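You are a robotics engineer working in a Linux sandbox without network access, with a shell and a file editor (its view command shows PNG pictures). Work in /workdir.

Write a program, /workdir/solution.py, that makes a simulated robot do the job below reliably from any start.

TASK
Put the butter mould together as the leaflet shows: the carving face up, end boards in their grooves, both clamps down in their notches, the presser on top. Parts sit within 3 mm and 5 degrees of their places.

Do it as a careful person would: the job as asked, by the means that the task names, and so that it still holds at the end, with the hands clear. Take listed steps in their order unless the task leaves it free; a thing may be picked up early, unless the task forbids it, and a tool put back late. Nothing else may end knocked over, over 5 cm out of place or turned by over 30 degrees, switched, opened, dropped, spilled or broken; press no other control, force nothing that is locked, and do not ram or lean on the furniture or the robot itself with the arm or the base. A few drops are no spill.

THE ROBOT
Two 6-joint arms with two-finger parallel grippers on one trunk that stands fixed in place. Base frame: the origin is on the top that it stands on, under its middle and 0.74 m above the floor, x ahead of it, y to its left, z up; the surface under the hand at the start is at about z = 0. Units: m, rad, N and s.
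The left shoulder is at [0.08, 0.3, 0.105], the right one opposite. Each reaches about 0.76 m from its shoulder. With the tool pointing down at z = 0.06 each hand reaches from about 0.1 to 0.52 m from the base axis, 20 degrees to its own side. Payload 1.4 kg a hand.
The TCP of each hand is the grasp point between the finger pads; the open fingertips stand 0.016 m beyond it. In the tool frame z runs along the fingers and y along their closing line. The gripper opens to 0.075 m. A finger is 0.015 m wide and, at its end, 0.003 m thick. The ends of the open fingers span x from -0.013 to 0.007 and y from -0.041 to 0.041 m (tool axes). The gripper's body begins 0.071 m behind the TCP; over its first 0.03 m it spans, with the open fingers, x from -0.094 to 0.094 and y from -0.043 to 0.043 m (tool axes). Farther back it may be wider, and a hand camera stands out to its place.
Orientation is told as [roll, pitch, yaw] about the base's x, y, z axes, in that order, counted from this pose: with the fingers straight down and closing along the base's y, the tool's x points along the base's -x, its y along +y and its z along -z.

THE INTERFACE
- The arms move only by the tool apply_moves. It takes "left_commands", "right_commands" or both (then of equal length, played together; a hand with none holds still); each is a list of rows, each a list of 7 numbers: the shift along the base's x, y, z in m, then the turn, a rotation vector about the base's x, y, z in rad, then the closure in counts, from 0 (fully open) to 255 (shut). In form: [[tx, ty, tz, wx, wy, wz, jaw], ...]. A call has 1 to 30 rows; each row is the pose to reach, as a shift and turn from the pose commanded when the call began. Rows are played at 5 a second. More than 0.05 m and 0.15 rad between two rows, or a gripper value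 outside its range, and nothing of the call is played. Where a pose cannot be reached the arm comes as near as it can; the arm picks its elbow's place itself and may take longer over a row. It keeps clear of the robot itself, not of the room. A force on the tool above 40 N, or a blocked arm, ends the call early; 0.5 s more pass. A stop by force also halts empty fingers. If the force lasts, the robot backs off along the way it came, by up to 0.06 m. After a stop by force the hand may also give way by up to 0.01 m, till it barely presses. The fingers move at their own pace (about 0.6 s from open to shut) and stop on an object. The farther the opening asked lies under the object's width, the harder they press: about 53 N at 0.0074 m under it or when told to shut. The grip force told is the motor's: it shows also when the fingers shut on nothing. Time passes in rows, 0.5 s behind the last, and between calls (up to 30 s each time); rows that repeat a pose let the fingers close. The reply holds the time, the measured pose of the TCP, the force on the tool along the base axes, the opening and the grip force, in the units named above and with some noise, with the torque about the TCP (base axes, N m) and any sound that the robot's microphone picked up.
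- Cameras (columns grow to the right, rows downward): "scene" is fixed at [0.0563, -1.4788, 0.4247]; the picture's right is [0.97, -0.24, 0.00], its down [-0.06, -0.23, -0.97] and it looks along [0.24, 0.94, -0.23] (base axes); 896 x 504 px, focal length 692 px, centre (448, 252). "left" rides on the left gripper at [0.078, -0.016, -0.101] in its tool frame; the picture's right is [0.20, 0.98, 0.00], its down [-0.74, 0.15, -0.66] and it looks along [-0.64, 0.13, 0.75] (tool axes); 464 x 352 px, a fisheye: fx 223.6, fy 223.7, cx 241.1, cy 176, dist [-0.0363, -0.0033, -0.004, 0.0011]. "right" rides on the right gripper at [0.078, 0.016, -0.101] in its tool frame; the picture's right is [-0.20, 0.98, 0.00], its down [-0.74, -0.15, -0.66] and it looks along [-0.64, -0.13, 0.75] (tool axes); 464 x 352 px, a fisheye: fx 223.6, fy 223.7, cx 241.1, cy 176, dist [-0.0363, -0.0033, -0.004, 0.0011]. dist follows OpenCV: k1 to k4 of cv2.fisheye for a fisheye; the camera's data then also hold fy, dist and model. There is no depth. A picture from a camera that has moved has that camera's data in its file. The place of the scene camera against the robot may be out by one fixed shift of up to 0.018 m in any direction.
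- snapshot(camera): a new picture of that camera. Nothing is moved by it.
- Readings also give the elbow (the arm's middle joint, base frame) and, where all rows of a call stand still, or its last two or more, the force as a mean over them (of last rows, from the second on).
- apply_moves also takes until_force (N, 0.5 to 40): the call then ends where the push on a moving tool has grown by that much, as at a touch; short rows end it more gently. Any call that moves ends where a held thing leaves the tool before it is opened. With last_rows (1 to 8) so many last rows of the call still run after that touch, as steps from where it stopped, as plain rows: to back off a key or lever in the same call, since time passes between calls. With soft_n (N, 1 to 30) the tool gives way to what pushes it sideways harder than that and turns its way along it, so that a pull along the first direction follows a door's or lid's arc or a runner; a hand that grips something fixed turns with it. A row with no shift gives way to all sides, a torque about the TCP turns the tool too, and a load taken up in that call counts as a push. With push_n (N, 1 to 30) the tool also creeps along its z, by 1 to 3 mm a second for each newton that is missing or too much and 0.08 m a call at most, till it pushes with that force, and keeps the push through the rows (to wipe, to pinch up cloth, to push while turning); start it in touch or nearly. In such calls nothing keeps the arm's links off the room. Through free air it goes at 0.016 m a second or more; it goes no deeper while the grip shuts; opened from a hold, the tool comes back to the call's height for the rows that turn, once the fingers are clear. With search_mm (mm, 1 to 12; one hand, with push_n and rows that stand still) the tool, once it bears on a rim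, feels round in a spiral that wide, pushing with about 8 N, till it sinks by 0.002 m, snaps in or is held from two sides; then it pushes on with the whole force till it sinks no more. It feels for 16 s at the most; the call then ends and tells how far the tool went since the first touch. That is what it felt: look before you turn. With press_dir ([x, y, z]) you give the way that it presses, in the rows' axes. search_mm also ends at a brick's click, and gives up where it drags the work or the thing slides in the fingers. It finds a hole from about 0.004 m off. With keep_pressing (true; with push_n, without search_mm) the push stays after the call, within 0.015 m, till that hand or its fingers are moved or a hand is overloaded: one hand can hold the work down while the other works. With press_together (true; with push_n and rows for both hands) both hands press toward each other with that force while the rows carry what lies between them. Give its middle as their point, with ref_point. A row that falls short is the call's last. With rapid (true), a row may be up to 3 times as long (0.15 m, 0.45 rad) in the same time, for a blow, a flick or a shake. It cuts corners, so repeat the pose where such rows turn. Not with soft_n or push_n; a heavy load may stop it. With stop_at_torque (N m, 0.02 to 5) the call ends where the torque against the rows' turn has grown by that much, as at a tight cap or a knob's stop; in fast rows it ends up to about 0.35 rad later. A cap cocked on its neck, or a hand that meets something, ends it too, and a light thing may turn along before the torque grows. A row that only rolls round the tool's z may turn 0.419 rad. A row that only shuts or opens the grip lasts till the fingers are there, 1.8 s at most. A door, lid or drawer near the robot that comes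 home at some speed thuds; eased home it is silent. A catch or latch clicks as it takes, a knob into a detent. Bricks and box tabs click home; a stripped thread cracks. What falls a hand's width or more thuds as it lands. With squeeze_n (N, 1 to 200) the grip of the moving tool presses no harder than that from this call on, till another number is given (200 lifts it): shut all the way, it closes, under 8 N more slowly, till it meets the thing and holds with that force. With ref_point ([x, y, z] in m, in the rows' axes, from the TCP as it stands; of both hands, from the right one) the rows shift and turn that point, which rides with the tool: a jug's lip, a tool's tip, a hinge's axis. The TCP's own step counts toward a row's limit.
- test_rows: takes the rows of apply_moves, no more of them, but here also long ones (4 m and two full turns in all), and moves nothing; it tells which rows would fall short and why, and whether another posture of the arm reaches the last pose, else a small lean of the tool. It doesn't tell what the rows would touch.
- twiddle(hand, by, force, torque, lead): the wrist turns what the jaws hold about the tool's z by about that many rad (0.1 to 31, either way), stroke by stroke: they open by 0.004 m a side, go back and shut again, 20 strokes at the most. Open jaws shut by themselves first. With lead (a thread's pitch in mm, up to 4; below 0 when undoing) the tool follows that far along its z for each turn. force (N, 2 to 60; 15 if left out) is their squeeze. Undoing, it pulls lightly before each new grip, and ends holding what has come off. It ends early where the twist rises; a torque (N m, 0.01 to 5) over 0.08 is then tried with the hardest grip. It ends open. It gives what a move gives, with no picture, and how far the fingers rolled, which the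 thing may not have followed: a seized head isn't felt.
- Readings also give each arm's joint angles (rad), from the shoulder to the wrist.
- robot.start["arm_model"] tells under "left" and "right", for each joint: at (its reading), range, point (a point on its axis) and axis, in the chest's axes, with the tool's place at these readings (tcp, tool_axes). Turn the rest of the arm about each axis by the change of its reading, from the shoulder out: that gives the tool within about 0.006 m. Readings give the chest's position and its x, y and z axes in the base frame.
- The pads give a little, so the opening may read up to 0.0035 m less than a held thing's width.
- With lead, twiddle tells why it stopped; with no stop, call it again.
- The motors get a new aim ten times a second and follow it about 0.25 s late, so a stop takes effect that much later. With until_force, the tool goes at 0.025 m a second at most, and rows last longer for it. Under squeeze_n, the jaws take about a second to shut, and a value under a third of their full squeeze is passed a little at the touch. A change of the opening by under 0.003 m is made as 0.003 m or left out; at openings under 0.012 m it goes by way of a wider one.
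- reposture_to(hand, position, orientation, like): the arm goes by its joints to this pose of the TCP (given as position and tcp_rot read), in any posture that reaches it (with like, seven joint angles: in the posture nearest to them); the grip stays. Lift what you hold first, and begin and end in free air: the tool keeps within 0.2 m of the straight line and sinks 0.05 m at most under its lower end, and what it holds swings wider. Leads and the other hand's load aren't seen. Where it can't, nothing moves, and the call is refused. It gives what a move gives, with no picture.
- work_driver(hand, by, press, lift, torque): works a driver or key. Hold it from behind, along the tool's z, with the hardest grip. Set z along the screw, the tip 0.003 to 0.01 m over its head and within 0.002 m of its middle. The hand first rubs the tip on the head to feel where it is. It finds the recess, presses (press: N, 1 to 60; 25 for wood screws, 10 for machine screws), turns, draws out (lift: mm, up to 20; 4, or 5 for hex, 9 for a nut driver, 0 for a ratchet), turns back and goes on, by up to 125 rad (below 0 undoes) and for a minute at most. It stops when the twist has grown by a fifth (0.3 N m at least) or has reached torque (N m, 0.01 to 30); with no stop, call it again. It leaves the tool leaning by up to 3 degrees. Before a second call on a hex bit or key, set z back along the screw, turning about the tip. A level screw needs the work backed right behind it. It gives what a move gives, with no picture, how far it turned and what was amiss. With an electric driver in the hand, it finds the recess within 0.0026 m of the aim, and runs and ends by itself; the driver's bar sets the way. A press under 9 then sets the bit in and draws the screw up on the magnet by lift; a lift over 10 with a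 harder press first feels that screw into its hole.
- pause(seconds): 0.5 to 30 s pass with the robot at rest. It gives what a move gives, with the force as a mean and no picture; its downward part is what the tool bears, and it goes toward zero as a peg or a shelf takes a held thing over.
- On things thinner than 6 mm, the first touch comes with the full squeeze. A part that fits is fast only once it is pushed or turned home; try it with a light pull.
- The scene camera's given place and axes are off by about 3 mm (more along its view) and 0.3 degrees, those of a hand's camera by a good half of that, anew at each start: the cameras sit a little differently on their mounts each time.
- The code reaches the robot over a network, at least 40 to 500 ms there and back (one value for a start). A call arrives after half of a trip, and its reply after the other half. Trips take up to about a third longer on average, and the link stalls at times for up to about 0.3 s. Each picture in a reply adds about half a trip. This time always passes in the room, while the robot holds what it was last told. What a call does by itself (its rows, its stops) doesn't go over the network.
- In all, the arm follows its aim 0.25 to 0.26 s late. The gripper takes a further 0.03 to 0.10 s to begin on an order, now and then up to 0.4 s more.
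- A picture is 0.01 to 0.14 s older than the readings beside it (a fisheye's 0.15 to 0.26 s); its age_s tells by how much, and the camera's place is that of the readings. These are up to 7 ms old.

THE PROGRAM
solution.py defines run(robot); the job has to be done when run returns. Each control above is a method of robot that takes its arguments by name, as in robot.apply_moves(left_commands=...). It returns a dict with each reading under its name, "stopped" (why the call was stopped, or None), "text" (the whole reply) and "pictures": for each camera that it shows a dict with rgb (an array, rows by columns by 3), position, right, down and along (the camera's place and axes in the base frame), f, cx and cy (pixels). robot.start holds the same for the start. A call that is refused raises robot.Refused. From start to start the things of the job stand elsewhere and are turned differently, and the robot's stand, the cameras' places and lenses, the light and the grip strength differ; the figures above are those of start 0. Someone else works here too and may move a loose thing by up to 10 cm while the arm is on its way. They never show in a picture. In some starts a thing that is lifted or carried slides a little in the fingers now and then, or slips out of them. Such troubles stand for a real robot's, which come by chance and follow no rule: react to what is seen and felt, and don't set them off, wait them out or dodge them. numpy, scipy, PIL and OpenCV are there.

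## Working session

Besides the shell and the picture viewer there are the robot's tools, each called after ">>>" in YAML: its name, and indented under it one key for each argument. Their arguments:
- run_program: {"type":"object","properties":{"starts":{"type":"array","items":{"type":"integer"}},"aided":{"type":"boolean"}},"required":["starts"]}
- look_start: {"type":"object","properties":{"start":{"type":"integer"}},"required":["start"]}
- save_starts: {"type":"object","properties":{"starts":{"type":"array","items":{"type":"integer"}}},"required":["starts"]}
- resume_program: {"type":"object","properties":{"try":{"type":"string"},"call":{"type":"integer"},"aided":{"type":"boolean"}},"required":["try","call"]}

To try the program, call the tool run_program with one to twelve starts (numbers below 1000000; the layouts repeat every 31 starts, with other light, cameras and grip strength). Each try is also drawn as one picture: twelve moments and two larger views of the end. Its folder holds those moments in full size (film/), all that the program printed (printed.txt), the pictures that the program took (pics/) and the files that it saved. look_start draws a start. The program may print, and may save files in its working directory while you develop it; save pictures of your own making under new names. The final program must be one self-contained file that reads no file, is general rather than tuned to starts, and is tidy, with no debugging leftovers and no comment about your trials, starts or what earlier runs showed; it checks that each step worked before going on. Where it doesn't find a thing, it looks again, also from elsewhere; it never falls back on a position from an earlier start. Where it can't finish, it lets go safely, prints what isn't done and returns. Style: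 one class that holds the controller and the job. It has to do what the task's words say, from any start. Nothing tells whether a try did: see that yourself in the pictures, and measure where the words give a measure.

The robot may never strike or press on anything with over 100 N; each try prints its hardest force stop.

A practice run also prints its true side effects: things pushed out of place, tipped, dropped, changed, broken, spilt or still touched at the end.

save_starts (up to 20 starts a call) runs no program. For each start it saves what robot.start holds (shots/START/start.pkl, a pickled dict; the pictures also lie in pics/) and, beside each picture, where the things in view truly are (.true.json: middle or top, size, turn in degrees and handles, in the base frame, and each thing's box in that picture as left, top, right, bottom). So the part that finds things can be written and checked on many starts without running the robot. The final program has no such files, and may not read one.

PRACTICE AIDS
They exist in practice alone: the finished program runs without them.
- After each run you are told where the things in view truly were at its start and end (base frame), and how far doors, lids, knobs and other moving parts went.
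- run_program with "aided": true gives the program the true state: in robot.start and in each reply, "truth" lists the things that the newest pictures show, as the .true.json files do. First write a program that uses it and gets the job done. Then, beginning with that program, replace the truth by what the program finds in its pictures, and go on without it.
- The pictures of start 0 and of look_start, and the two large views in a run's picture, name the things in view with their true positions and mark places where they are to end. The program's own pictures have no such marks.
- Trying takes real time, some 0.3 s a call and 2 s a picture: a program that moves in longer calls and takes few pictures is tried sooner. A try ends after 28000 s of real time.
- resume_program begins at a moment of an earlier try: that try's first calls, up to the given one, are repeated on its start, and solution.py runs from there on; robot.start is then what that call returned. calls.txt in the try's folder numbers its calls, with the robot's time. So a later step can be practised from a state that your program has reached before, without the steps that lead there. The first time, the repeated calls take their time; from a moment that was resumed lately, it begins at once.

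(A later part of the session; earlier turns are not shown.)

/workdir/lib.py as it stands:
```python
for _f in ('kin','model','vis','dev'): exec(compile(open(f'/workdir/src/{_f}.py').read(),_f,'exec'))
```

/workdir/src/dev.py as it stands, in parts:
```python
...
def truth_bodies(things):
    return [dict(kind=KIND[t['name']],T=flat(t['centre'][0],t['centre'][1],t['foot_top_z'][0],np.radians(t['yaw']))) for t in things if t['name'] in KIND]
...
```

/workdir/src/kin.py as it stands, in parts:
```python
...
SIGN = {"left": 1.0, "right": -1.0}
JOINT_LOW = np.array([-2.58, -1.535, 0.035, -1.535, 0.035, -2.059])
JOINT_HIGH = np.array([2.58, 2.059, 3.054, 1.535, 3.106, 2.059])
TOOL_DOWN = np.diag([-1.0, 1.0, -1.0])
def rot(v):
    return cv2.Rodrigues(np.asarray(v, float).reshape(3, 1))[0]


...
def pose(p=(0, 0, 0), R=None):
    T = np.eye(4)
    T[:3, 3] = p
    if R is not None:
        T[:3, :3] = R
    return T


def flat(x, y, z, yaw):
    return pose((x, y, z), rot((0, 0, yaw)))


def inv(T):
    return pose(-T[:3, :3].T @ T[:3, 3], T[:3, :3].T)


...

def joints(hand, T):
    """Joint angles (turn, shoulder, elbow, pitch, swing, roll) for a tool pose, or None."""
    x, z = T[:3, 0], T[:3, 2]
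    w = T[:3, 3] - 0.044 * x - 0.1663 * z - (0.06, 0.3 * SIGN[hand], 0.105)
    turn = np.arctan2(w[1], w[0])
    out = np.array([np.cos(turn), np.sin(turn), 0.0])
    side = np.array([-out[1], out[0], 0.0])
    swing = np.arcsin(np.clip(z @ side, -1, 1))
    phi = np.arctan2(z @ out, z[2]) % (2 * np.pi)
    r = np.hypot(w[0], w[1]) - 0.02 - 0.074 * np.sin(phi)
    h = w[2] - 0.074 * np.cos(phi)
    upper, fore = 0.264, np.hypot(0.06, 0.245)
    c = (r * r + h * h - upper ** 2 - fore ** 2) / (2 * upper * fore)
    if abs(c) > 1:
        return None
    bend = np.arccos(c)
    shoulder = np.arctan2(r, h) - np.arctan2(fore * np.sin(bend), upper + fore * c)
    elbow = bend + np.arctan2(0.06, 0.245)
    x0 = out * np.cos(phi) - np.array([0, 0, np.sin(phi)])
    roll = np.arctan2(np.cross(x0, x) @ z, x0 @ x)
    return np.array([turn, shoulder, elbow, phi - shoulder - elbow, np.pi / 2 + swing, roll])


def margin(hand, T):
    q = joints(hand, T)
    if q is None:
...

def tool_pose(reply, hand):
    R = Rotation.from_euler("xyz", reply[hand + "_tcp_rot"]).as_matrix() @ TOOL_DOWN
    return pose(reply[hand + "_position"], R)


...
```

```bash
cd /workdir; python3 - <<'E'
s=open('src/kin.py').read()
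a=s.index('def joints(hand, T):'); b=s.index('def tool_pose')
s=s[:a]+'''def joints(hand, T):
    """Joint angles (turn, shoulder, elbow, pitch, swing, roll) for tool poses; out of reach, the elbow is straight."""
    x, z = T[..., :3, 0], T[..., :3, 2]
    w = T[..., :3, 3] - 0.044 * x - 0.1663 * z - (0.06, 0.3 * SIGN[hand], 0.105)
    turn = np.arctan2(w[..., 1], w[..., 0])
    c, s = np.cos(turn), np.sin(turn)
    swing = np.arcsin(np.clip(z[..., 1] * c - z[..., 0] * s, -1, 1))
    phi = np.arctan2(z[..., 0] * c + z[..., 1] * s, z[..., 2]) % (2 * np.pi)
    r = np.hypot(w[..., 0], w[..., 1]) - 0.02 - 0.074 * np.sin(phi)
    h = w[..., 2] - 0.074 * np.cos(phi)
    upper, fore = 0.264, np.hypot(0.06, 0.245)
    bend = np.arccos(np.clip((r * r + h * h - upper ** 2 - fore ** 2) / (2 * upper * fore), -1, 1))
    shoulder = np.arctan2(r, h) - np.arctan2(fore * np.sin(bend), upper + fore * np.cos(bend))
    elbow = bend + np.arctan2(0.06, 0.245)
    x0 = np.stack([c * np.cos(phi), s * np.cos(phi), -np.sin(phi)], -1)
    roll = np.arctan2((np.cross(x0, x) * z).sum(-1), (x0 * x).sum(-1))
    return np.stack([turn, shoulder, elbow, phi - shoulder - elbow, np.pi / 2 + swing, roll], -1)


def margin(q):
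    """How far (rad) joint angles stay from their limits and from a stretched arm."""
    return np.minimum(np.minimum(q - JOINT_LOW, JOINT_HIGH - q).min(-1), (q[..., 2] - 0.5) * 0.5)


'''+s[b:]
open('src/kin.py','w').write(s)
E
cat > reach.py <<'E'
from lib import *
import sys
def grips(kind):
    top,depth={'side':(.068,.028),'end':(.058,.022),'clamp':(.052,.013),'plate':(.016,.013),'presser':(.06,.022),'base':(.02,.009)}[kind]
    out=[];tl=[]
    for yaw in (np.arange(0,360,30) if kind=='presser' else (0,180)):
        for a in (-10,0,10,15,20,25,30):
            R=rot((0,0,np.radians(yaw)))@rot((0,-np.radians(a),0))@TOOL_DOWN
            out.append(pose((0,0,top-depth),R)@pose((0,0,-.016)));tl.append(a)
    return np.array(out),np.array(tl)
UP=lambda T,z: T+pose((0,0,z))-np.eye(4)
seats={'plate':[[flat(0,0,.02,a) for a in (0,np.pi)]],'side':[[flat(0,-.0345,.01,0)],[flat(0,.0345,.01,np.pi)]],
'end':[[flat(x,0,.02,a) for a in (np.pi/2,-np.pi/2)] for x in(.06,-.06)],'clamp':[[flat(x,0,.038,a) for a in (np.pi/2,-np.pi/2)] for x in(.078,-.078)],'presser':[[flat(0,0,.066,a) for a in (0,np.pi)]]}
entry={'plate':.025,'side':.04,'end':.068,'clamp':.05,'presser':.034}
for s in range(31):
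    B=truth_bodies(json.load(open(f'shots/{s}/pics/000_scene.true.json'))['things'])
    c=np.array([(x,y,a) for x in np.arange(.18,.36,.02) for y in np.arange(-.16,.26,.02) for a in np.radians(np.arange(-90,90,15))])
    Ts=np.array([flat(x,y,0,a) for x,y,a in c])
    pts=np.array([(x,y,0,1) for x in np.linspace(-.11,.11,7) for y in (-.062,0,.062)]).T
    ok=np.ones(len(c),bool)
    for b in B:
        if b['kind'] in('rack','tray'):
            L=inv(b['T'])@Ts@pts; ok&=(np.maximum(np.abs(L[:,0])-.135,np.abs(L[:,1])-.14)>.015).all(1)
    ok&=(np.hypot((Ts@pts)[:,0],(Ts@pts)[:,1])>.1).all(1)
    c=c[ok];Ts=Ts[ok];res={};pk={}
    for kind in seats:
        Gs,tl=grips(kind);parts=[b for b in B if b['kind']==kind];M={}
        pick=[{h:np.minimum(margin(joints(h,p['T']@Gs)),margin(joints(h,UP(p['T']@Gs,.025)))) for h in SIGN} for p in parts]
        pk[kind]=[round(max(v.max() for v in p.values()),2) for p in pick]
        for j,opts in enumerate(seats[kind]):
            put={h:np.max([np.minimum(margin(joints(h,(Ts@o)[:,None]@Gs)),margin(joints(h,UP((Ts@o)[:,None]@Gs,entry[kind])))) for o in opts],0) for h in SIGN}
            for i in range(len(parts)):
                M[i,j]=np.max([(np.minimum(np.minimum(put[h],pick[i][h]),.25)-np.abs(tl)*.002).max(1) for h in SIGN],0)
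        res[kind]=M[0,0] if len(parts)==1 else np.maximum(np.minimum(M[0,0],M[1,1]),np.minimum(M[0,1],M[1,0]))
    tot=np.min(list(res.values()),0)+.1*np.mean(list(res.values()),0);k=tot.argmax()
    print(s,c[k,:2].round(2),round(np.degrees(c[k,2])),{n:float(v[k].round(2)) for n,v in res.items()},'pick',{k:[float(x) for x in v] for k,v in pk.items() if min(v)<.25})
p=pickle.load(open('shots/0/start.pkl','rb'))['pictures']['scene']
for u,v in ((774,219),(656,417),(734,402)):
    d=p['along']+p['right']*(u-448)/p['f']+p['down']*(v-252)/p['f']; print(p['position']+d*(-.72-p['position'][1])/d[1])
E
python3 reach.py
```

```text
0 [ 0.22 -0.04] 0 {'plate': 0.25, 'side': 0.23, 'end': 0.22, 'clamp': 0.22, 'presser': 0.23} pick {}
1 [ 0.22 -0.04] 0 {'plate': 0.25, 'side': 0.23, 'end': 0.22, 'clamp': 0.22, 'presser': 0.23} pick {}
2 [ 0.22 -0.04] 0 {'plate': 0.25, 'side': 0.23, 'end': 0.22, 'clamp': 0.22, 'presser': 0.23} pick {}
3 [ 0.22 -0.04] 0 {'plate': 0.25, 'side': 0.23, 'end': 0.22, 'clamp': 0.22, 'presser': 0.23} pick {}
4 [0.2  0.08] 15 {'plate': 0.25, 'side': 0.23, 'end': 0.19, 'clamp': 0.22, 'presser': 0.21} pick {}
5 [ 0.22 -0.04] 0 {'plate': 0.25, 'side': 0.23, 'end': 0.22, 'clamp': 0.22, 'presser': 0.23} pick {}
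6 [ 0.22 -0.04] 0 {'plate': 0.25, 'side': 0.23, 'end': 0.22, 'clamp': 0.22, 'presser': 0.23} pick {}
7 [ 0.22 -0.04] 0 {'plate': 0.25, 'side': 0.23, 'end': 0.22, 'clamp': 0.22, 'presser': 0.23} pick {}
8 [ 0.22 -0.04] 0 {'plate': 0.25, 'side': 0.23, 'end': 0.22, 'clamp': 0.22, 'presser': 0.23} pick {}
9 [0.2  0.08] 15 {'plate': 0.25, 'side': 0.22, 'end': -0.05, 'clamp': 0.22, 'presser': 0.22} pick {'end': [0.0, 0.2]}
10 [0.22 0.04] 15 {'plate': 0.25, 'side': 0.23, 'end': 0.21, 'clamp': 0.22, 'presser': 0.22} pick {}
11 [ 0.22 -0.04] 0 {'plate': 0.25, 'side': 0.23, 'end': 0.22, 'clamp': 0.22, 'presser': 0.23} pick {}
12 [ 0.22 -0.04] 0 {'plate': 0.25, 'side': 0.23, 'end': 0.22, 'clamp': 0.22, 'presser': 0.23} pick {'end': [0.24, 0.33]}
13 [ 0.22 -0.04] 0 {'plate': 0.25, 'side': 0.23, 'end': 0.22, 'clamp': 0.22, 'presser': 0.23} pick {}
14 [0.22 0.06] -15 {'plate': 0.25, 'side': 0.25, 'end': 0.22, 'clamp': 0.22, 'presser': 0.22} pick {}
15 [0.22 0.02] 15 {'plate': 0.25, 'side': 0.23, 'end': 0.2, 'clamp': 0.21, 'presser': 0.22} pick {}
16 [ 0.22 -0.04] 0 {'plate': 0.25, 'side': 0.23, 'end': 0.22, 'clamp': 0.22, 'presser': 0.23} pick {}
17 [ 0.22 -0.04] 0 {'plate': 0.25, 'side': 0.22, 'end': 0.22, 'clamp': 0.22, 'presser': 0.23} pick {}
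18 [0.2  0.08] -30 {'plate': 0.25, 'side': 0.25, 'end': 0.2, 'clamp': 0.21, 'presser': 0.21} pick {'end': [0.34, 0.22]}
19 [ 0.22 -0.04] 0 {'plate': 0.25, 'side': 0.22, 'end': 0.22, 'clamp': 0.22, 'presser': 0.23} pick {'side': [0.24, 0.34]}
20 [0.2  0.08] 15 {'plate': 0.25, 'side': 0.23, 'end': 0.21, 'clamp': 0.22, 'presser': 0.22} pick {}
21 [ 0.22 -0.04] 0 {'plate': 0.25, 'side': 0.23, 'end': 0.22, 'clamp': 0.22, 'presser': 0.23} pick {}
22 [ 0.22 -0.04] 0 {'plate': 0.25, 'side': 0.23, 'end': 0.22, 'clamp': 0.22, 'presser': 0.23} pick {}
23 [0.22 0.06] -15 {'plate': 0.25, 'side': 0.25, 'end': 0.22, 'clamp': 0.22, 'presser': 0.22} pick {}
24 [0.22 0.02] 15 {'plate': 0.25, 'side': 0.25, 'end': 0.23, 'clamp': 0.21, 'presser': 0.22} pick {}
25 [0.22 0.06] -15 {'plate': 0.25, 'side': 0.25, 'end': 0.22, 'clamp': 0.22, 'presser': 0.22} pick {}
26 [0.2  0.08] 15 {'plate': 0.23, 'side': 0.23, 'end': 0.19, 'clamp': 0.22, 'presser': 0.22} pick {}
27 [ 0.22 -0.04] 0 {'plate': 0.25, 'side': 0.23, 'end': 0.22, 'clamp': 0.22, 'presser': 0.23} pick {}
28 [ 0.22 -0.04] 0 {'plate': 0.25, 'side': 0.23, 'end': 0.22, 'clamp': 0.22, 'presser': 0.23} pick {}
29 [0.2  0.08] 30 {'plate': 0.23, 'side': 0.23, 'end': 0.19, 'clamp': 0.22, 'presser': 0.21} pick {}
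30 [0.2  0.08] 15 {'plate': 0.25, 'side': 0.22, 'end': -0.04, 'clamp': 0.22, 'presser': 0.22} pick {'end': [0.01, 0.26]}
[ 0.684  -0.72    0.2553]
[ 0.5334 -0.72   -0.008 ]
[ 0.6524 -0.72   -0.0001]
```

```bash
cd /workdir && ls -la . src v | head -80 && cat src/kin.py && cat src/model.py
```

```text
.:
total 56
drwxr-xr-x  8 agent agent 4096 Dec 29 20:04 .
drwxr-xr-x 22 root  root  4096 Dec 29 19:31 ..
-rw-r--r--  1 agent agent 2358 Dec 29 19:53 calib.py
-rw-r--r--  1 agent agent 1904 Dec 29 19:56 errm.py
-rw-r--r--  1 agent agent  101 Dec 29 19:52 lib.py
drwxr-xr-x  2 agent agent 4096 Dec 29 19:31 pics
-rw-r--r--  1 agent agent 2848 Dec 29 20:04 reach.py
drwxr-xr-x  6 agent agent 4096 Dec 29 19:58 runs
drwxr-xr-x 33 agent agent 4096 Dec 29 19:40 shots
-rw-r--r--  1 agent agent 4752 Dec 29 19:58 solution.py
drwxr-xr-x  2 agent agent 4096 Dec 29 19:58 src
drwxr-xr-x  3 agent agent 4096 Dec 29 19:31 start0
drwxr-xr-x  2 agent agent 4096 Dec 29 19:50 v

src:
total 44
drwxr-xr-x 2 agent agent  4096 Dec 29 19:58 .
drwxr-xr-x 8 agent agent  4096 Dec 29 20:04 ..
-rw-r--r-- 1 agent agent  1755 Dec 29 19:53 dev.py
-rw-r--r-- 1 agent agent  2110 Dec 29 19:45 exp1.py
-rw-r--r-- 1 agent agent   871 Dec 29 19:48 exp2.py
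-rw-r--r-- 1 agent agent  1813 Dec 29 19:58 exp3.py
-rw-r--r-- 1 agent agent  3043 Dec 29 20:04 kin.py
-rw-r--r-- 1 agent agent  4079 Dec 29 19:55 model.py
-rw-r--r-- 1 agent agent 10159 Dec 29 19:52 vis.py

v:
total 42728
drwxr-xr-x 2 agent agent     4096 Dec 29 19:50 .
drwxr-xr-x 8 agent agent     4096 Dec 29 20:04 ..
-rw-r--r-- 1 agent agent  1650442 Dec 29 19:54 a.png
-rw-r--r-- 1 agent agent  3986979 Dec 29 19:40 all0.png
-rw-r--r-- 1 agent agent  3957974 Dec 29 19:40 all1.png
-rw-r--r-- 1 agent agent  2378379 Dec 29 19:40 all2.png
-rw-r--r-- 1 agent agent  3070717 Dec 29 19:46 b.png
-rw-r--r-- 1 agent agent  2778242 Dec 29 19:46 c.png
-rw-r--r-- 1 agent agent  3217833 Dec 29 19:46 d.png
-rw-r--r-- 1 agent agent  8864051 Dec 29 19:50 fingers.pkl
-rw-r--r-- 1 agent agent    31564 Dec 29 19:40 layouts.txt
-rw-r--r-- 1 agent agent 13788530 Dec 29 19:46 views0.pkl
import numpy as np
import cv2
from scipy.spatial.transform import Rotation

SIGN = {"left": 1.0, "right": -1.0}
JOINT_LOW = np.array([-2.58, -1.535, 0.035, -1.535, 0.035, -2.059])
JOINT_HIGH = np.array([2.58, 2.059, 3.054, 1.535, 3.106, 2.059])
TOOL_DOWN = np.diag([-1.0, 1.0, -1.0])


def rot(v):
    return cv2.Rodrigues(np.asarray(v, float).reshape(3, 1))[0]


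def rotvec(R):
    return Rotation.from_matrix(R[:3, :3]).as_rotvec()


def pose(p=(0, 0, 0), R=None):
    T = np.eye(4)
    T[:3, 3] = p
    if R is not None:
        T[:3, :3] = R
    return T


def flat(x, y, z, yaw):
    return pose((x, y, z), rot((0, 0, yaw)))


def inv(T):
    return pose(-T[:3, :3].T @ T[:3, 3], T[:3, :3].T)


def apply(T, P):
    return np.asarray(P) @ T[:3, :3].T + T[:3, 3]


def yaw_of(T):
    return np.arctan2(T[1, 0], T[0, 0])


def wrap(a):
    return (a + np.pi) % (2 * np.pi) - np.pi


def joints(hand, T):
    """Joint angles (turn, shoulder, elbow, pitch, swing, roll) for tool poses; out of reach, the elbow is straight."""
    x, z = T[..., :3, 0], T[..., :3, 2]
    w = T[..., :3, 3] - 0.044 * x - 0.1663 * z - (0.06, 0.3 * SIGN[hand], 0.105)
    turn = np.arctan2(w[..., 1], w[..., 0])
    c, s = np.cos(turn), np.sin(turn)
    swing = np.arcsin(np.clip(z[..., 1] * c - z[..., 0] * s, -1, 1))
    phi = np.arctan2(z[..., 0] * c + z[..., 1] * s, z[..., 2]) % (2 * np.pi)
    r = np.hypot(w[..., 0], w[..., 1]) - 0.02 - 0.074 * np.sin(phi)
    h = w[..., 2] - 0.074 * np.cos(phi)
    upper, fore = 0.264, np.hypot(0.06, 0.245)
    bend = np.arccos(np.clip((r * r + h * h - upper ** 2 - fore ** 2) / (2 * upper * fore), -1, 1))
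    shoulder = np.arctan2(r, h) - np.arctan2(fore * np.sin(bend), upper + fore * np.cos(bend))
    elbow = bend + np.arctan2(0.06, 0.245)
    x0 = np.stack([c * np.cos(phi), s * np.cos(phi), -np.sin(phi)], -1)
    roll = np.arctan2((np.cross(x0, x) * z).sum(-1), (x0 * x).sum(-1))
    return np.stack([turn, shoulder, elbow, phi - shoulder - elbow, np.pi / 2 + swing, roll], -1)


def margin(q):
    """How far (rad) joint angles stay from their limits and from a stretched arm."""
    return np.minimum(np.minimum(q - JOINT_LOW, JOINT_HIGH - q).min(-1), (q[..., 2] - 0.5) * 0.5)


def tool_pose(reply, hand):
    R = Rotation.from_euler("xyz", reply[hand + "_tcp_rot"]).as_matrix() @ TOOL_DOWN
    return pose(reply[hand + "_position"], R)


def tcp_rot(T):
    return Rotation.from_matrix(T[:3, :3] @ TOOL_DOWN).as_euler("xyz")


def forward(hand, q):
    """The tool pose for joint angles, with the six joints' frames."""
    T, frames = pose((0.06, 0.3 * SIGN[hand], 0.105)), []
    links = ((0, 0, 0), (0.02, 0, 0), (0, 0, 0.264), (-0.06, 0, 0.245), (0, 0, 0.074), (0, 0, 0))
    axes = np.array([(0, 0, 1), (0, 1, 0), (0, 1, 0), (0, 1, 0), (-1, 0, 0), (0, 0, 1)], float)
    for link, axis, angle in zip(links, axes, q - np.array([0, 0, 0, 0, np.pi / 2, 0])):
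        T = T @ pose(link, rot(axis * angle))
        frames.append((T[:3, 3], T[:3, :3] @ axis))
    return T @ pose((0.044, 0, 0.1663)), frames


def solid(blocks, cuts=(), tone=1.0, plain=(), piece=9.0):
    """A shape made of blocks (x0, x1, y0, y1, z0, z1 in mm): its boxes and short pieces of its edges."""
    blocks = np.array(blocks, float).reshape(-1, 3, 2)
    cuts = np.array(cuts, float).reshape(-1, 3, 2)
    grid = [np.unique(np.concatenate([blocks, cuts])[:, a]) for a in range(3)]
    cells = np.stack(np.meshgrid(*[(g[1:] + g[:-1]) / 2 for g in grid], indexing="ij"), -1)

    def inside(bs):
        return ((cells[..., None, :] > bs[:, :, 0]) & (cells[..., None, :] < bs[:, :, 1])).all(-1).any(-1)

    full = inside(blocks) & ~inside(cuts)
    boxes, left = list(np.array(plain, float).reshape(-1, 3, 2)), full.copy()
    while left.any():
        span = [[i, i + 1] for i in np.argwhere(left)[0]]
        for a in range(3):
            for end, step in ((1, 1), (0, -1)):
                while 0 <= span[a][end] + step <= full.shape[a]:
                    span[a][end] += step
                    if not full[tuple(slice(*s) for s in span)].all():
                        span[a][end] -= step
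                        break
        left[tuple(slice(*s) for s in span)] = False
        boxes.append(np.array([grid[a][span[a]] for a in range(3)]))
    edges = []
    for a in range(3):
        b, c = [k for k in range(3) if k != a]
        f = np.pad(full, 1).transpose(a, b, c).astype(int)
        sharp = (f[:, 1:, 1:] + f[:, :-1, 1:] + f[:, 1:, :-1] + f[:, :-1, :-1]) % 2
        for j, k in np.argwhere(sharp.any(0)):
            for i0, i1 in np.flatnonzero(np.diff(sharp[:, j, k])).reshape(-1, 2):
                e = np.zeros((2, 3))
                e[:, a], e[:, b], e[:, c] = grid[a][[i0, i1]], grid[b][j], grid[c][k]
                edges.append(e)
    mid, half = [], []
    for p, q in edges:
        length = np.linalg.norm(q - p)
        n = max(1, round(length / piece))
        for i in range(n):
            mid.append(p + (q - p) * (i + 0.5) / n)
            half.append((q - p) / length * max(length / n / 2 - 1.2, 0.6))
    return dict(boxes=np.array(boxes) / 1000, mid=np.array(mid) / 1000, half=np.array(half) / 1000, tone=tone)


def centred(lx, ly, z0, z1, x=0.0, y=0.0):
    return (x - lx / 2, x + lx / 2, y - ly / 2, y + ly / 2, z0, z1)


G = dict(base_z0=0, base_l=220, base_w=124, base_h=20, boss_l=60, boss_w=20, boss_h=4, slot_l=181, slot_w=14, slot_y=34.5, slot_d=10,
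         side_l=180, side_t=13, side_h=68, gr_x=60.2, gr_w=11, gr_d=5, no_x=78.25, no_w=13, no_d=8,
         end_l=65, end_t=10, end_h=58, cl_l=105, cl_t=12, cl_h=52, cl_in=83, cl_bar=20,
         pl_l=109, pl_w=55, pl_h=16, pr_l=132, pr_w=82, pr_z0=12, pr_z1=20, pg_l=108, pg_w=54, tr_l=270, tr_w=280, tr_h=8)


def shapes(g):
    from types import SimpleNamespace
    g = SimpleNamespace(**g)
    return dict(
        base=solid([centred(g.base_l, g.base_w, g.base_z0, g.base_h)],
                   [centred(g.slot_l, g.slot_w, g.base_h - g.slot_d, g.base_h, y=s * g.slot_y) for s in (1, -1)], plain=[centred(60, 20, 20, 26)]),
        side=solid([centred(g.side_l, g.side_t, 0, g.side_h)],
                   [centred(g.gr_w, 2 * g.gr_d, 0, g.side_h, s * g.gr_x, g.side_t / 2) for s in (1, -1)]
                   + [centred(g.no_w, g.side_t, g.side_h - g.no_d, g.side_h, s * g.no_x) for s in (1, -1)]),
        end=solid([centred(g.end_l, g.end_t, 0, g.end_h)]),
        clamp=solid([centred(g.cl_l, g.cl_t, 0, g.cl_h)], [centred(g.cl_in, g.cl_t, 0, g.cl_h - g.cl_bar)]),
        plate=solid([centred(g.pl_l, g.pl_w, 0, g.pl_h)]),
        presser=solid([centred(g.pg_l, g.pg_w, 0, g.pr_z1), centred(g.pr_l, g.pr_w, g.pr_z0, g.pr_z1)],
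                      plain=[centred(26, 26, g.pr_z1, 60)]),
        rack=solid([centred(g.tr_l, g.tr_w, 0, g.tr_h)], tone=-1.0, piece=20.0,
                   plain=[centred(104, 24, 8, 17, y=y) for y in (-95, -25)] + [centred(44, 21, 8, 17, x, 55) for x in (-58, 58)]),
        tray=solid([centred(g.tr_l, g.tr_w, 0, g.tr_h)], tone=-1.0, piece=20.0,
                   plain=[centred(14, 23, 8, 15, x, -100) for x in (-113, -19, 19, 113)]))


SHAPES = shapes(G)
```

```bash
cd /workdir && cat src/vis.py && cat src/dev.py && cat lib.py
```

```text
def project(pic, P):
    """Pixels of points given in a hand camera's frame."""
    r = np.maximum(np.hypot(P[..., 0], P[..., 1]), 1e-9)
    a = np.arctan2(r, P[..., 2])
    a2, k = a * a, pic["dist"]
    s = a * (1 + a2 * (k[0] + a2 * (k[1] + a2 * (k[2] + a2 * k[3])))) / r
    return np.stack([pic["f"] * s * P[..., 0] + pic["cx"], pic["fy"] * s * P[..., 1] + pic["cy"]], -1)


def rays(pic, uv):
    """Unit rays of pixels in a hand camera's frame."""
    x, y = (uv[..., 0] - pic["cx"]) / pic["f"], (uv[..., 1] - pic["cy"]) / pic["fy"]
    d = np.maximum(np.hypot(x, y), 1e-9)
    a, k = d, pic["dist"]
    for _ in range(6):
        a2 = a * a
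        a = d / (1 + a2 * (k[0] + a2 * (k[1] + a2 * (k[2] + a2 * k[3]))))
    s = np.sin(a) / d
    return np.stack([x * s, y * s, np.cos(a)], -1)


def camera_pose(pic):
    u, _, v = np.linalg.svd(np.array([pic["right"], pic["down"], pic["along"]]).T)
    return pose(pic["position"], u @ v)


def twist(t):
    return pose(t[:3], rot(t[3:]))


def freedom(shift, turn, frame=np.eye(4)):
    """Columns of one-sigma twists: shifts along and turns (degrees) about the axes of a frame."""
    R, p = frame[:3, :3], frame[:3, 3]
    cols = [np.r_[R[:, a], 0, 0, 0] * s for a, s in enumerate(shift) if s]
    cols += [np.r_[np.cross(p, R[:, a]), R[:, a]] * np.radians(s) for a, s in enumerate(turn) if s]
    return np.array(cols).reshape(-1, 6).T


def view_mask(pic, mount, width):
    """Pixels that show the room and not the fingers or the rim of the lens."""
    h, w = pic["rgb"].shape[:2]
    mask = np.zeros((h, w), np.uint8)
    cv2.circle(mask, (round(pic["cx"]), round(pic["cy"])), 228, 1, -1)
    mask[256:], mask[:2], mask[:, :2], mask[:, -2:] = 0, 0, 0, 0
    corners = np.array([(x, y, z) for z, xs, ys in ((0.018, (0.008, -0.009), (-0.001, 0.005)), (-0.055, (0.008, -0.065), (-0.001, 0.027)))
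                        for x in xs for y in ys])
    corners[-1, 1] = 0.008
    t = np.linspace(0, 1, 5)[:, None, None, None]
    hull = (corners[:, None] * t + corners[None] * (1 - t)).reshape(-1, 3)
    for s in (1, -1):
        uv = project(pic, apply(inv(mount), (hull + (0, width / 2, 0)) * (1, s, 1)))
        cv2.fillConvexPoly(mask, cv2.convexHull(np.round(uv).astype(np.int32)), 0)
    return cv2.erode(mask, np.ones((3, 3), np.uint8))


def cast(bodies, poses, directions):
    """Depth and index of the body that each camera ray meets first (-1 for none)."""
    depth, which = np.full(len(directions), np.inf), np.full(len(directions), -1)
    for i, (body, T) in enumerate(zip(bodies, poses)):
        d = directions @ T[:3, :3]
        d = np.where(np.abs(d) < 1e-9, 1e-9, d)
        ends = (SHAPES[body["kind"]]["boxes"] - inv(T)[:3, 3, None])[None] / d[:, None, :, None]
        enter = np.minimum(ends[..., 0], ends[..., 1]).max(-1)
        leave = np.maximum(ends[..., 0], ends[..., 1]).min(-1)
        hit = np.where((enter < leave) & (enter > 0), enter, np.inf).min(-1)
        which[hit < depth] = i
        depth = np.minimum(depth, hit)
    return depth, which


def seen_edges(view, bodies, poses):
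    """The pieces of edge that the camera should see, with their pixels and normals."""
    pic, mask = view["pic"], view["mask"]
    used = [i for i, b in enumerate(bodies) if not b.get("hides")]
    owner = np.concatenate([np.full(len(SHAPES[bodies[i]["kind"]]["mid"]), i) for i in used])
    index = np.concatenate([np.arange(len(SHAPES[bodies[i]["kind"]]["mid"])) for i in used])
    mid = np.concatenate([apply(poses[i], SHAPES[bodies[i]["kind"]]["mid"]) for i in used])
    half = np.concatenate([SHAPES[bodies[i]["kind"]]["half"] @ poses[i][:3, :3].T for i in used])
    P = mid[:, None] + half[:, None] * np.linspace(-1, 1, 5)[:, None]
    uv = project(pic, P)
    along = uv[:, -1] - uv[:, 0]
    length = np.linalg.norm(along, axis=1)
    px = np.clip(np.round(uv).astype(int), 0, np.array(mask.shape[::-1]) - 1)
    keep = np.flatnonzero(mask[px[..., 1], px[..., 0]].all(1) & (length > 1.2))
    ends = P[keep][:, ::2].reshape(-1, 3)
    far = np.linalg.norm(ends, axis=1)
    clear = cast(bodies, poses, ends / far[:, None])[0] > far - 0.0007
    keep = keep[clear.reshape(-1, 3).all(1)]
    normal = along[keep, ::-1] * (1, -1) / length[keep, None]
    uv = uv[keep]
    beside = uv[:, 2, None] + normal[:, None] * np.array([-2.5, 2.5])[:, None]
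    tones = np.array([SHAPES[b["kind"]]["tone"] for b in bodies] + [0.0])
    tone = tones[cast(bodies, poses, rays(pic, beside.reshape(-1, 2)))[1]].reshape(-1, 2)
    gap = uv[None, :, 2] - uv[:, None, 2]
    across = np.abs((gap * normal[:, None]).sum(-1))
    crowd = ((across < 2.2) & (normal @ normal.T) ** 2 > 0.9) if False else (
        (across < 2.2) & ((normal @ normal.T) ** 2 > 0.9) & (np.linalg.norm(gap, axis=-1) < 0.7 * length[keep] + 2))
    mid, half = mid[keep], half[keep]
    line = np.linalg.norm(np.cross(mid[None] - mid[:, None], half[:, None]), axis=-1) < 4e-4 * np.linalg.norm(half, axis=1)[:, None]
    return dict(owner=owner[keep], index=index[keep], P=mid, uv=uv, normal=normal, step=np.sign(tone[:, 1] - tone[:, 0]),
                weight=np.minimum(length[keep] / 6, 1) * np.where((crowd & ~line).any(1), 0.25, 1.0))


def edge_peaks(view, edges, reach, count=5):
    """For each piece of edge, the offsets (pixels) and strengths of the sharpest steps across it."""
    n = len(edges["uv"])
    d = np.arange(-reach - 4, reach + 4.1, 0.5)
    at = (edges["uv"][:, :, None] + edges["normal"][:, None, None] * d[:, None]).astype(np.float32).reshape(n * 5, -1, 2)
    colour = cv2.remap(view["image"], at, None, cv2.INTER_CUBIC).reshape(n, 5, -1, 3).mean(1)
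    valid = cv2.remap(view["mask"], at, None, cv2.INTER_NEAREST).reshape(n, 5, -1).all(1)[:, 8:-8]
    slope = colour[:, 3:] - colour[:, :-3]
    slope = (slope[:, 1:] + slope[:, :-1]) / 2
    size = np.linalg.norm(slope, axis=-1)
    here, before, after = size[:, 6:-6], size[:, 5:-7], size[:, 7:-5]
    level = np.linalg.norm(colour[:, 8:-8], axis=-1) + 40
    sharp = np.maximum(here - np.minimum(size[:, :-12], size[:, 12:]), 0) / level
    strength = sharp ** 2 / (sharp ** 2 + 0.035 ** 2)
    warm = np.log((colour[..., 0].clip(0) + 6) / (colour[..., 2].clip(0) + 6))
    rise = (warm[:, 12:-4] - warm[:, 4:-12]) * edges["step"][:, None]
    strength *= np.where(edges["step"][:, None] != 0, np.clip(rise / 0.2, 0.1, 1), 0.6)
    strength *= (here > before) & (here >= after) & valid
    offset = d[8:-8] + 0.25 * (after - before) / np.maximum(2 * here - before - after, 1e-6)
    best = np.argsort(-strength, 1)[:, :count]
    strength = np.take_along_axis(strength, best, 1)
    return np.where(strength > 0, np.take_along_axis(offset, best, 1), 0), strength


def fit(view, bodies, tries=60):
    """Fits the camera's pose and those of the bodies to the edges in a picture.

    view["C"] and each body's "T" are first guesses, and "free" holds their one-sigma twists.
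    A body that is "held" has its pose in the camera's frame, the others in the room's.
    """
    frees = [view["free"]] + [b.get("free", np.zeros((6, 0))) for b in bodies]
    first = np.cumsum([0] + [f.shape[1] for f in frees])
    size = first[-1]
    rng = np.random.default_rng(0)

    def place(u):
        moves = [twist(f @ u[a:b]) for f, a, b in zip(frees, first, first[1:])]
        C = view["C"] @ moves[0]
        own = [b["T"] @ m for b, m in zip(bodies, moves[1:])]
        return C, own, [T if b.get("held") else inv(C) @ T for b, T in zip(bodies, own)]

    def slopes(edges, poses):
        P, J = edges["P"], np.zeros((len(edges["P"]), size))
        g = np.stack([((project(view["pic"], P + e) - edges["uv"][:, 2]) * edges["normal"]).sum(1) for e in np.eye(3) * 1e-5], 1) / 1e-5
        for i, (b, T) in enumerate(zip(bodies, poses)):
            m = edges["owner"] == i
            own = g[m] @ T[:3, :3]
            J[m, first[i + 1]:first[i + 2]] = np.hstack([own, np.cross(apply(inv(T), P[m]), own)]) @ frees[i + 1]
            if not b.get("held"):
                J[m, :first[1]] = -np.hstack([g[m], np.cross(P[m], g[m])]) @ frees[0]
        return J

    def settle(U, u, J, peaks, weight, widths):
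        offset, strength = peaks
        for s in widths:
            near = strength * np.exp(-0.5 * ((offset - ((U - u) @ J.T)[..., None]) / s) ** 2)
            total = near.sum(-1) + 1e-12
            w = weight * total / (total + 0.25) / max(s, 0.7) ** 2
            H = (J.T * w[:, None]) @ J + np.eye(size)
            U = np.linalg.solve(H, ((w * ((near * offset).sum(-1) / total + J @ u)) @ J)[..., None])[..., 0]
        near = (strength * np.exp(-0.5 * ((offset - ((U - u) @ J.T)[..., None]) / 0.9) ** 2)).max(-1)
        return U, (weight * np.log1p(near / 0.25)).sum(1) - 0.5 * (U ** 2).sum(1), near, H

    u = np.zeros(size)
    for stage in range(5):
        poses = place(u)[2]
        edges = seen_edges(view, bodies, poses)
        if len(edges["P"]) < 5:
            return None
        J = slopes(edges, poses)
        spread = np.percentile(np.linalg.norm(J, axis=1), 80)
        if stage == 0:
            reach, scatter, widths = np.clip(2.5 * spread, 6, 36), 1.0, np.geomspace(np.clip(spread / 2, 2, 6), 1.2, 7)
        elif stage == 1:
            reach, scatter, widths = 10, min(1.0, 4 / spread), np.geomspace(2.5, 0.9, 6)
        else:
            reach, scatter, widths = 4, 0, (1.2, 0.9, 0.7) if stage == 2 else (0.7, 0.6, 0.6)
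        peaks = edge_peaks(view, edges, round(reach), 6 if stage == 0 else 3)
        U = u + scatter * rng.normal(size=(tries if scatter else 1, size))
        U[0] = u
        U, score, near, H = settle(U, u, J, peaks, edges["weight"], widths)
        best = score.argmax()
        shift = J @ (U[best] - u)
        u = U[best]
    C, own, _ = place(u)
    found = edges["weight"] * np.minimum(near[best] / 0.4, 1)
    cover = np.bincount(edges["owner"], edges["weight"], len(bodies))
    hits = np.bincount(edges["owner"], found, len(bodies))
    return dict(C=C, T=own, score=score[best], cover=cover, match=hits / np.maximum(cover, 1e-6), u=u, first=first,
                cov=np.linalg.inv(H[best]), edges=edges, near=near[best], J=J, peaks=peaks, shift=shift)
import pickle, json, time
np.set_printoptions(precision=4,suppress=True,linewidth=200)
KIND={'butter mould base':'base','grooved mould side':'side','mould end board':'end','mould clamp':'clamp','carved print plate':'plate','butter presser':'presser','mould side board':'rack','mould presser board':'tray'}
def truth_bodies(things):
    return [dict(kind=KIND[t['name']],T=flat(t['centre'][0],t['centre'][1],t['foot_top_z'][0],np.radians(t['yaw']))) for t in things if t['name'] in KIND]
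def mkview(v,shift=0.006,turn=3):
    h=v['hand'];pic=v['pic'];C=camera_pose(pic);tool=tool_pose(v['r'],h);mount=inv(tool)@C
    return dict(pic=pic,image=pic['rgb'].astype(np.float32),mask=view_mask(pic,mount,v['r'][h+'_width']),C=C,free=freedom([shift]*3,[turn]*3,inv(mount)),mount=mount,tool=tool)
def draw(view,res,k=2,crop=(0,260),text=''):
    im=cv2.resize(view['pic']['rgb'][...,::-1],None,fx=k,fy=k,interpolation=cv2.INTER_CUBIC)
    im=(255*(im/255.)**0.75).astype(np.uint8)
    cs,_=cv2.findContours(cv2.resize(view['mask'],None,fx=k,fy=k,interpolation=cv2.INTER_NEAREST),cv2.RETR_LIST,cv2.CHAIN_APPROX_NONE)
    cv2.drawContours(im,cs,-1,(255,128,128),1)
    if res:
        for uv,n in zip(res['edges']['uv'],res['near']):
            p=np.round(((uv[[1,3]]+.5)*k-.5)*16).astype(int)
            cv2.line(im,tuple(p[0]),tuple(p[1]),(0,255,0) if n>0.3 else (0,255,255) if n>0.12 else (0,0,255),1,cv2.LINE_AA,4)
    im=im[crop[0]*k:crop[1]*k].copy()
    for j,t in enumerate(text.split('\n')): cv2.putText(im,t,(5,18+18*j),0,0.55,(255,255,255),1,cv2.LINE_AA)
    return im
def sheet(ims,name,cols=2):
    ims=list(ims)
    while len(ims)%cols: ims.append(ims[0]*0)
    cv2.imwrite(name,np.vstack([np.hstack(ims[r:r+cols]) for r in range(0,len(ims),cols)]))
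for _f in ('kin','model','vis','dev'): exec(compile(open(f'/workdir/src/{_f}.py').read(),_f,'exec'))
```

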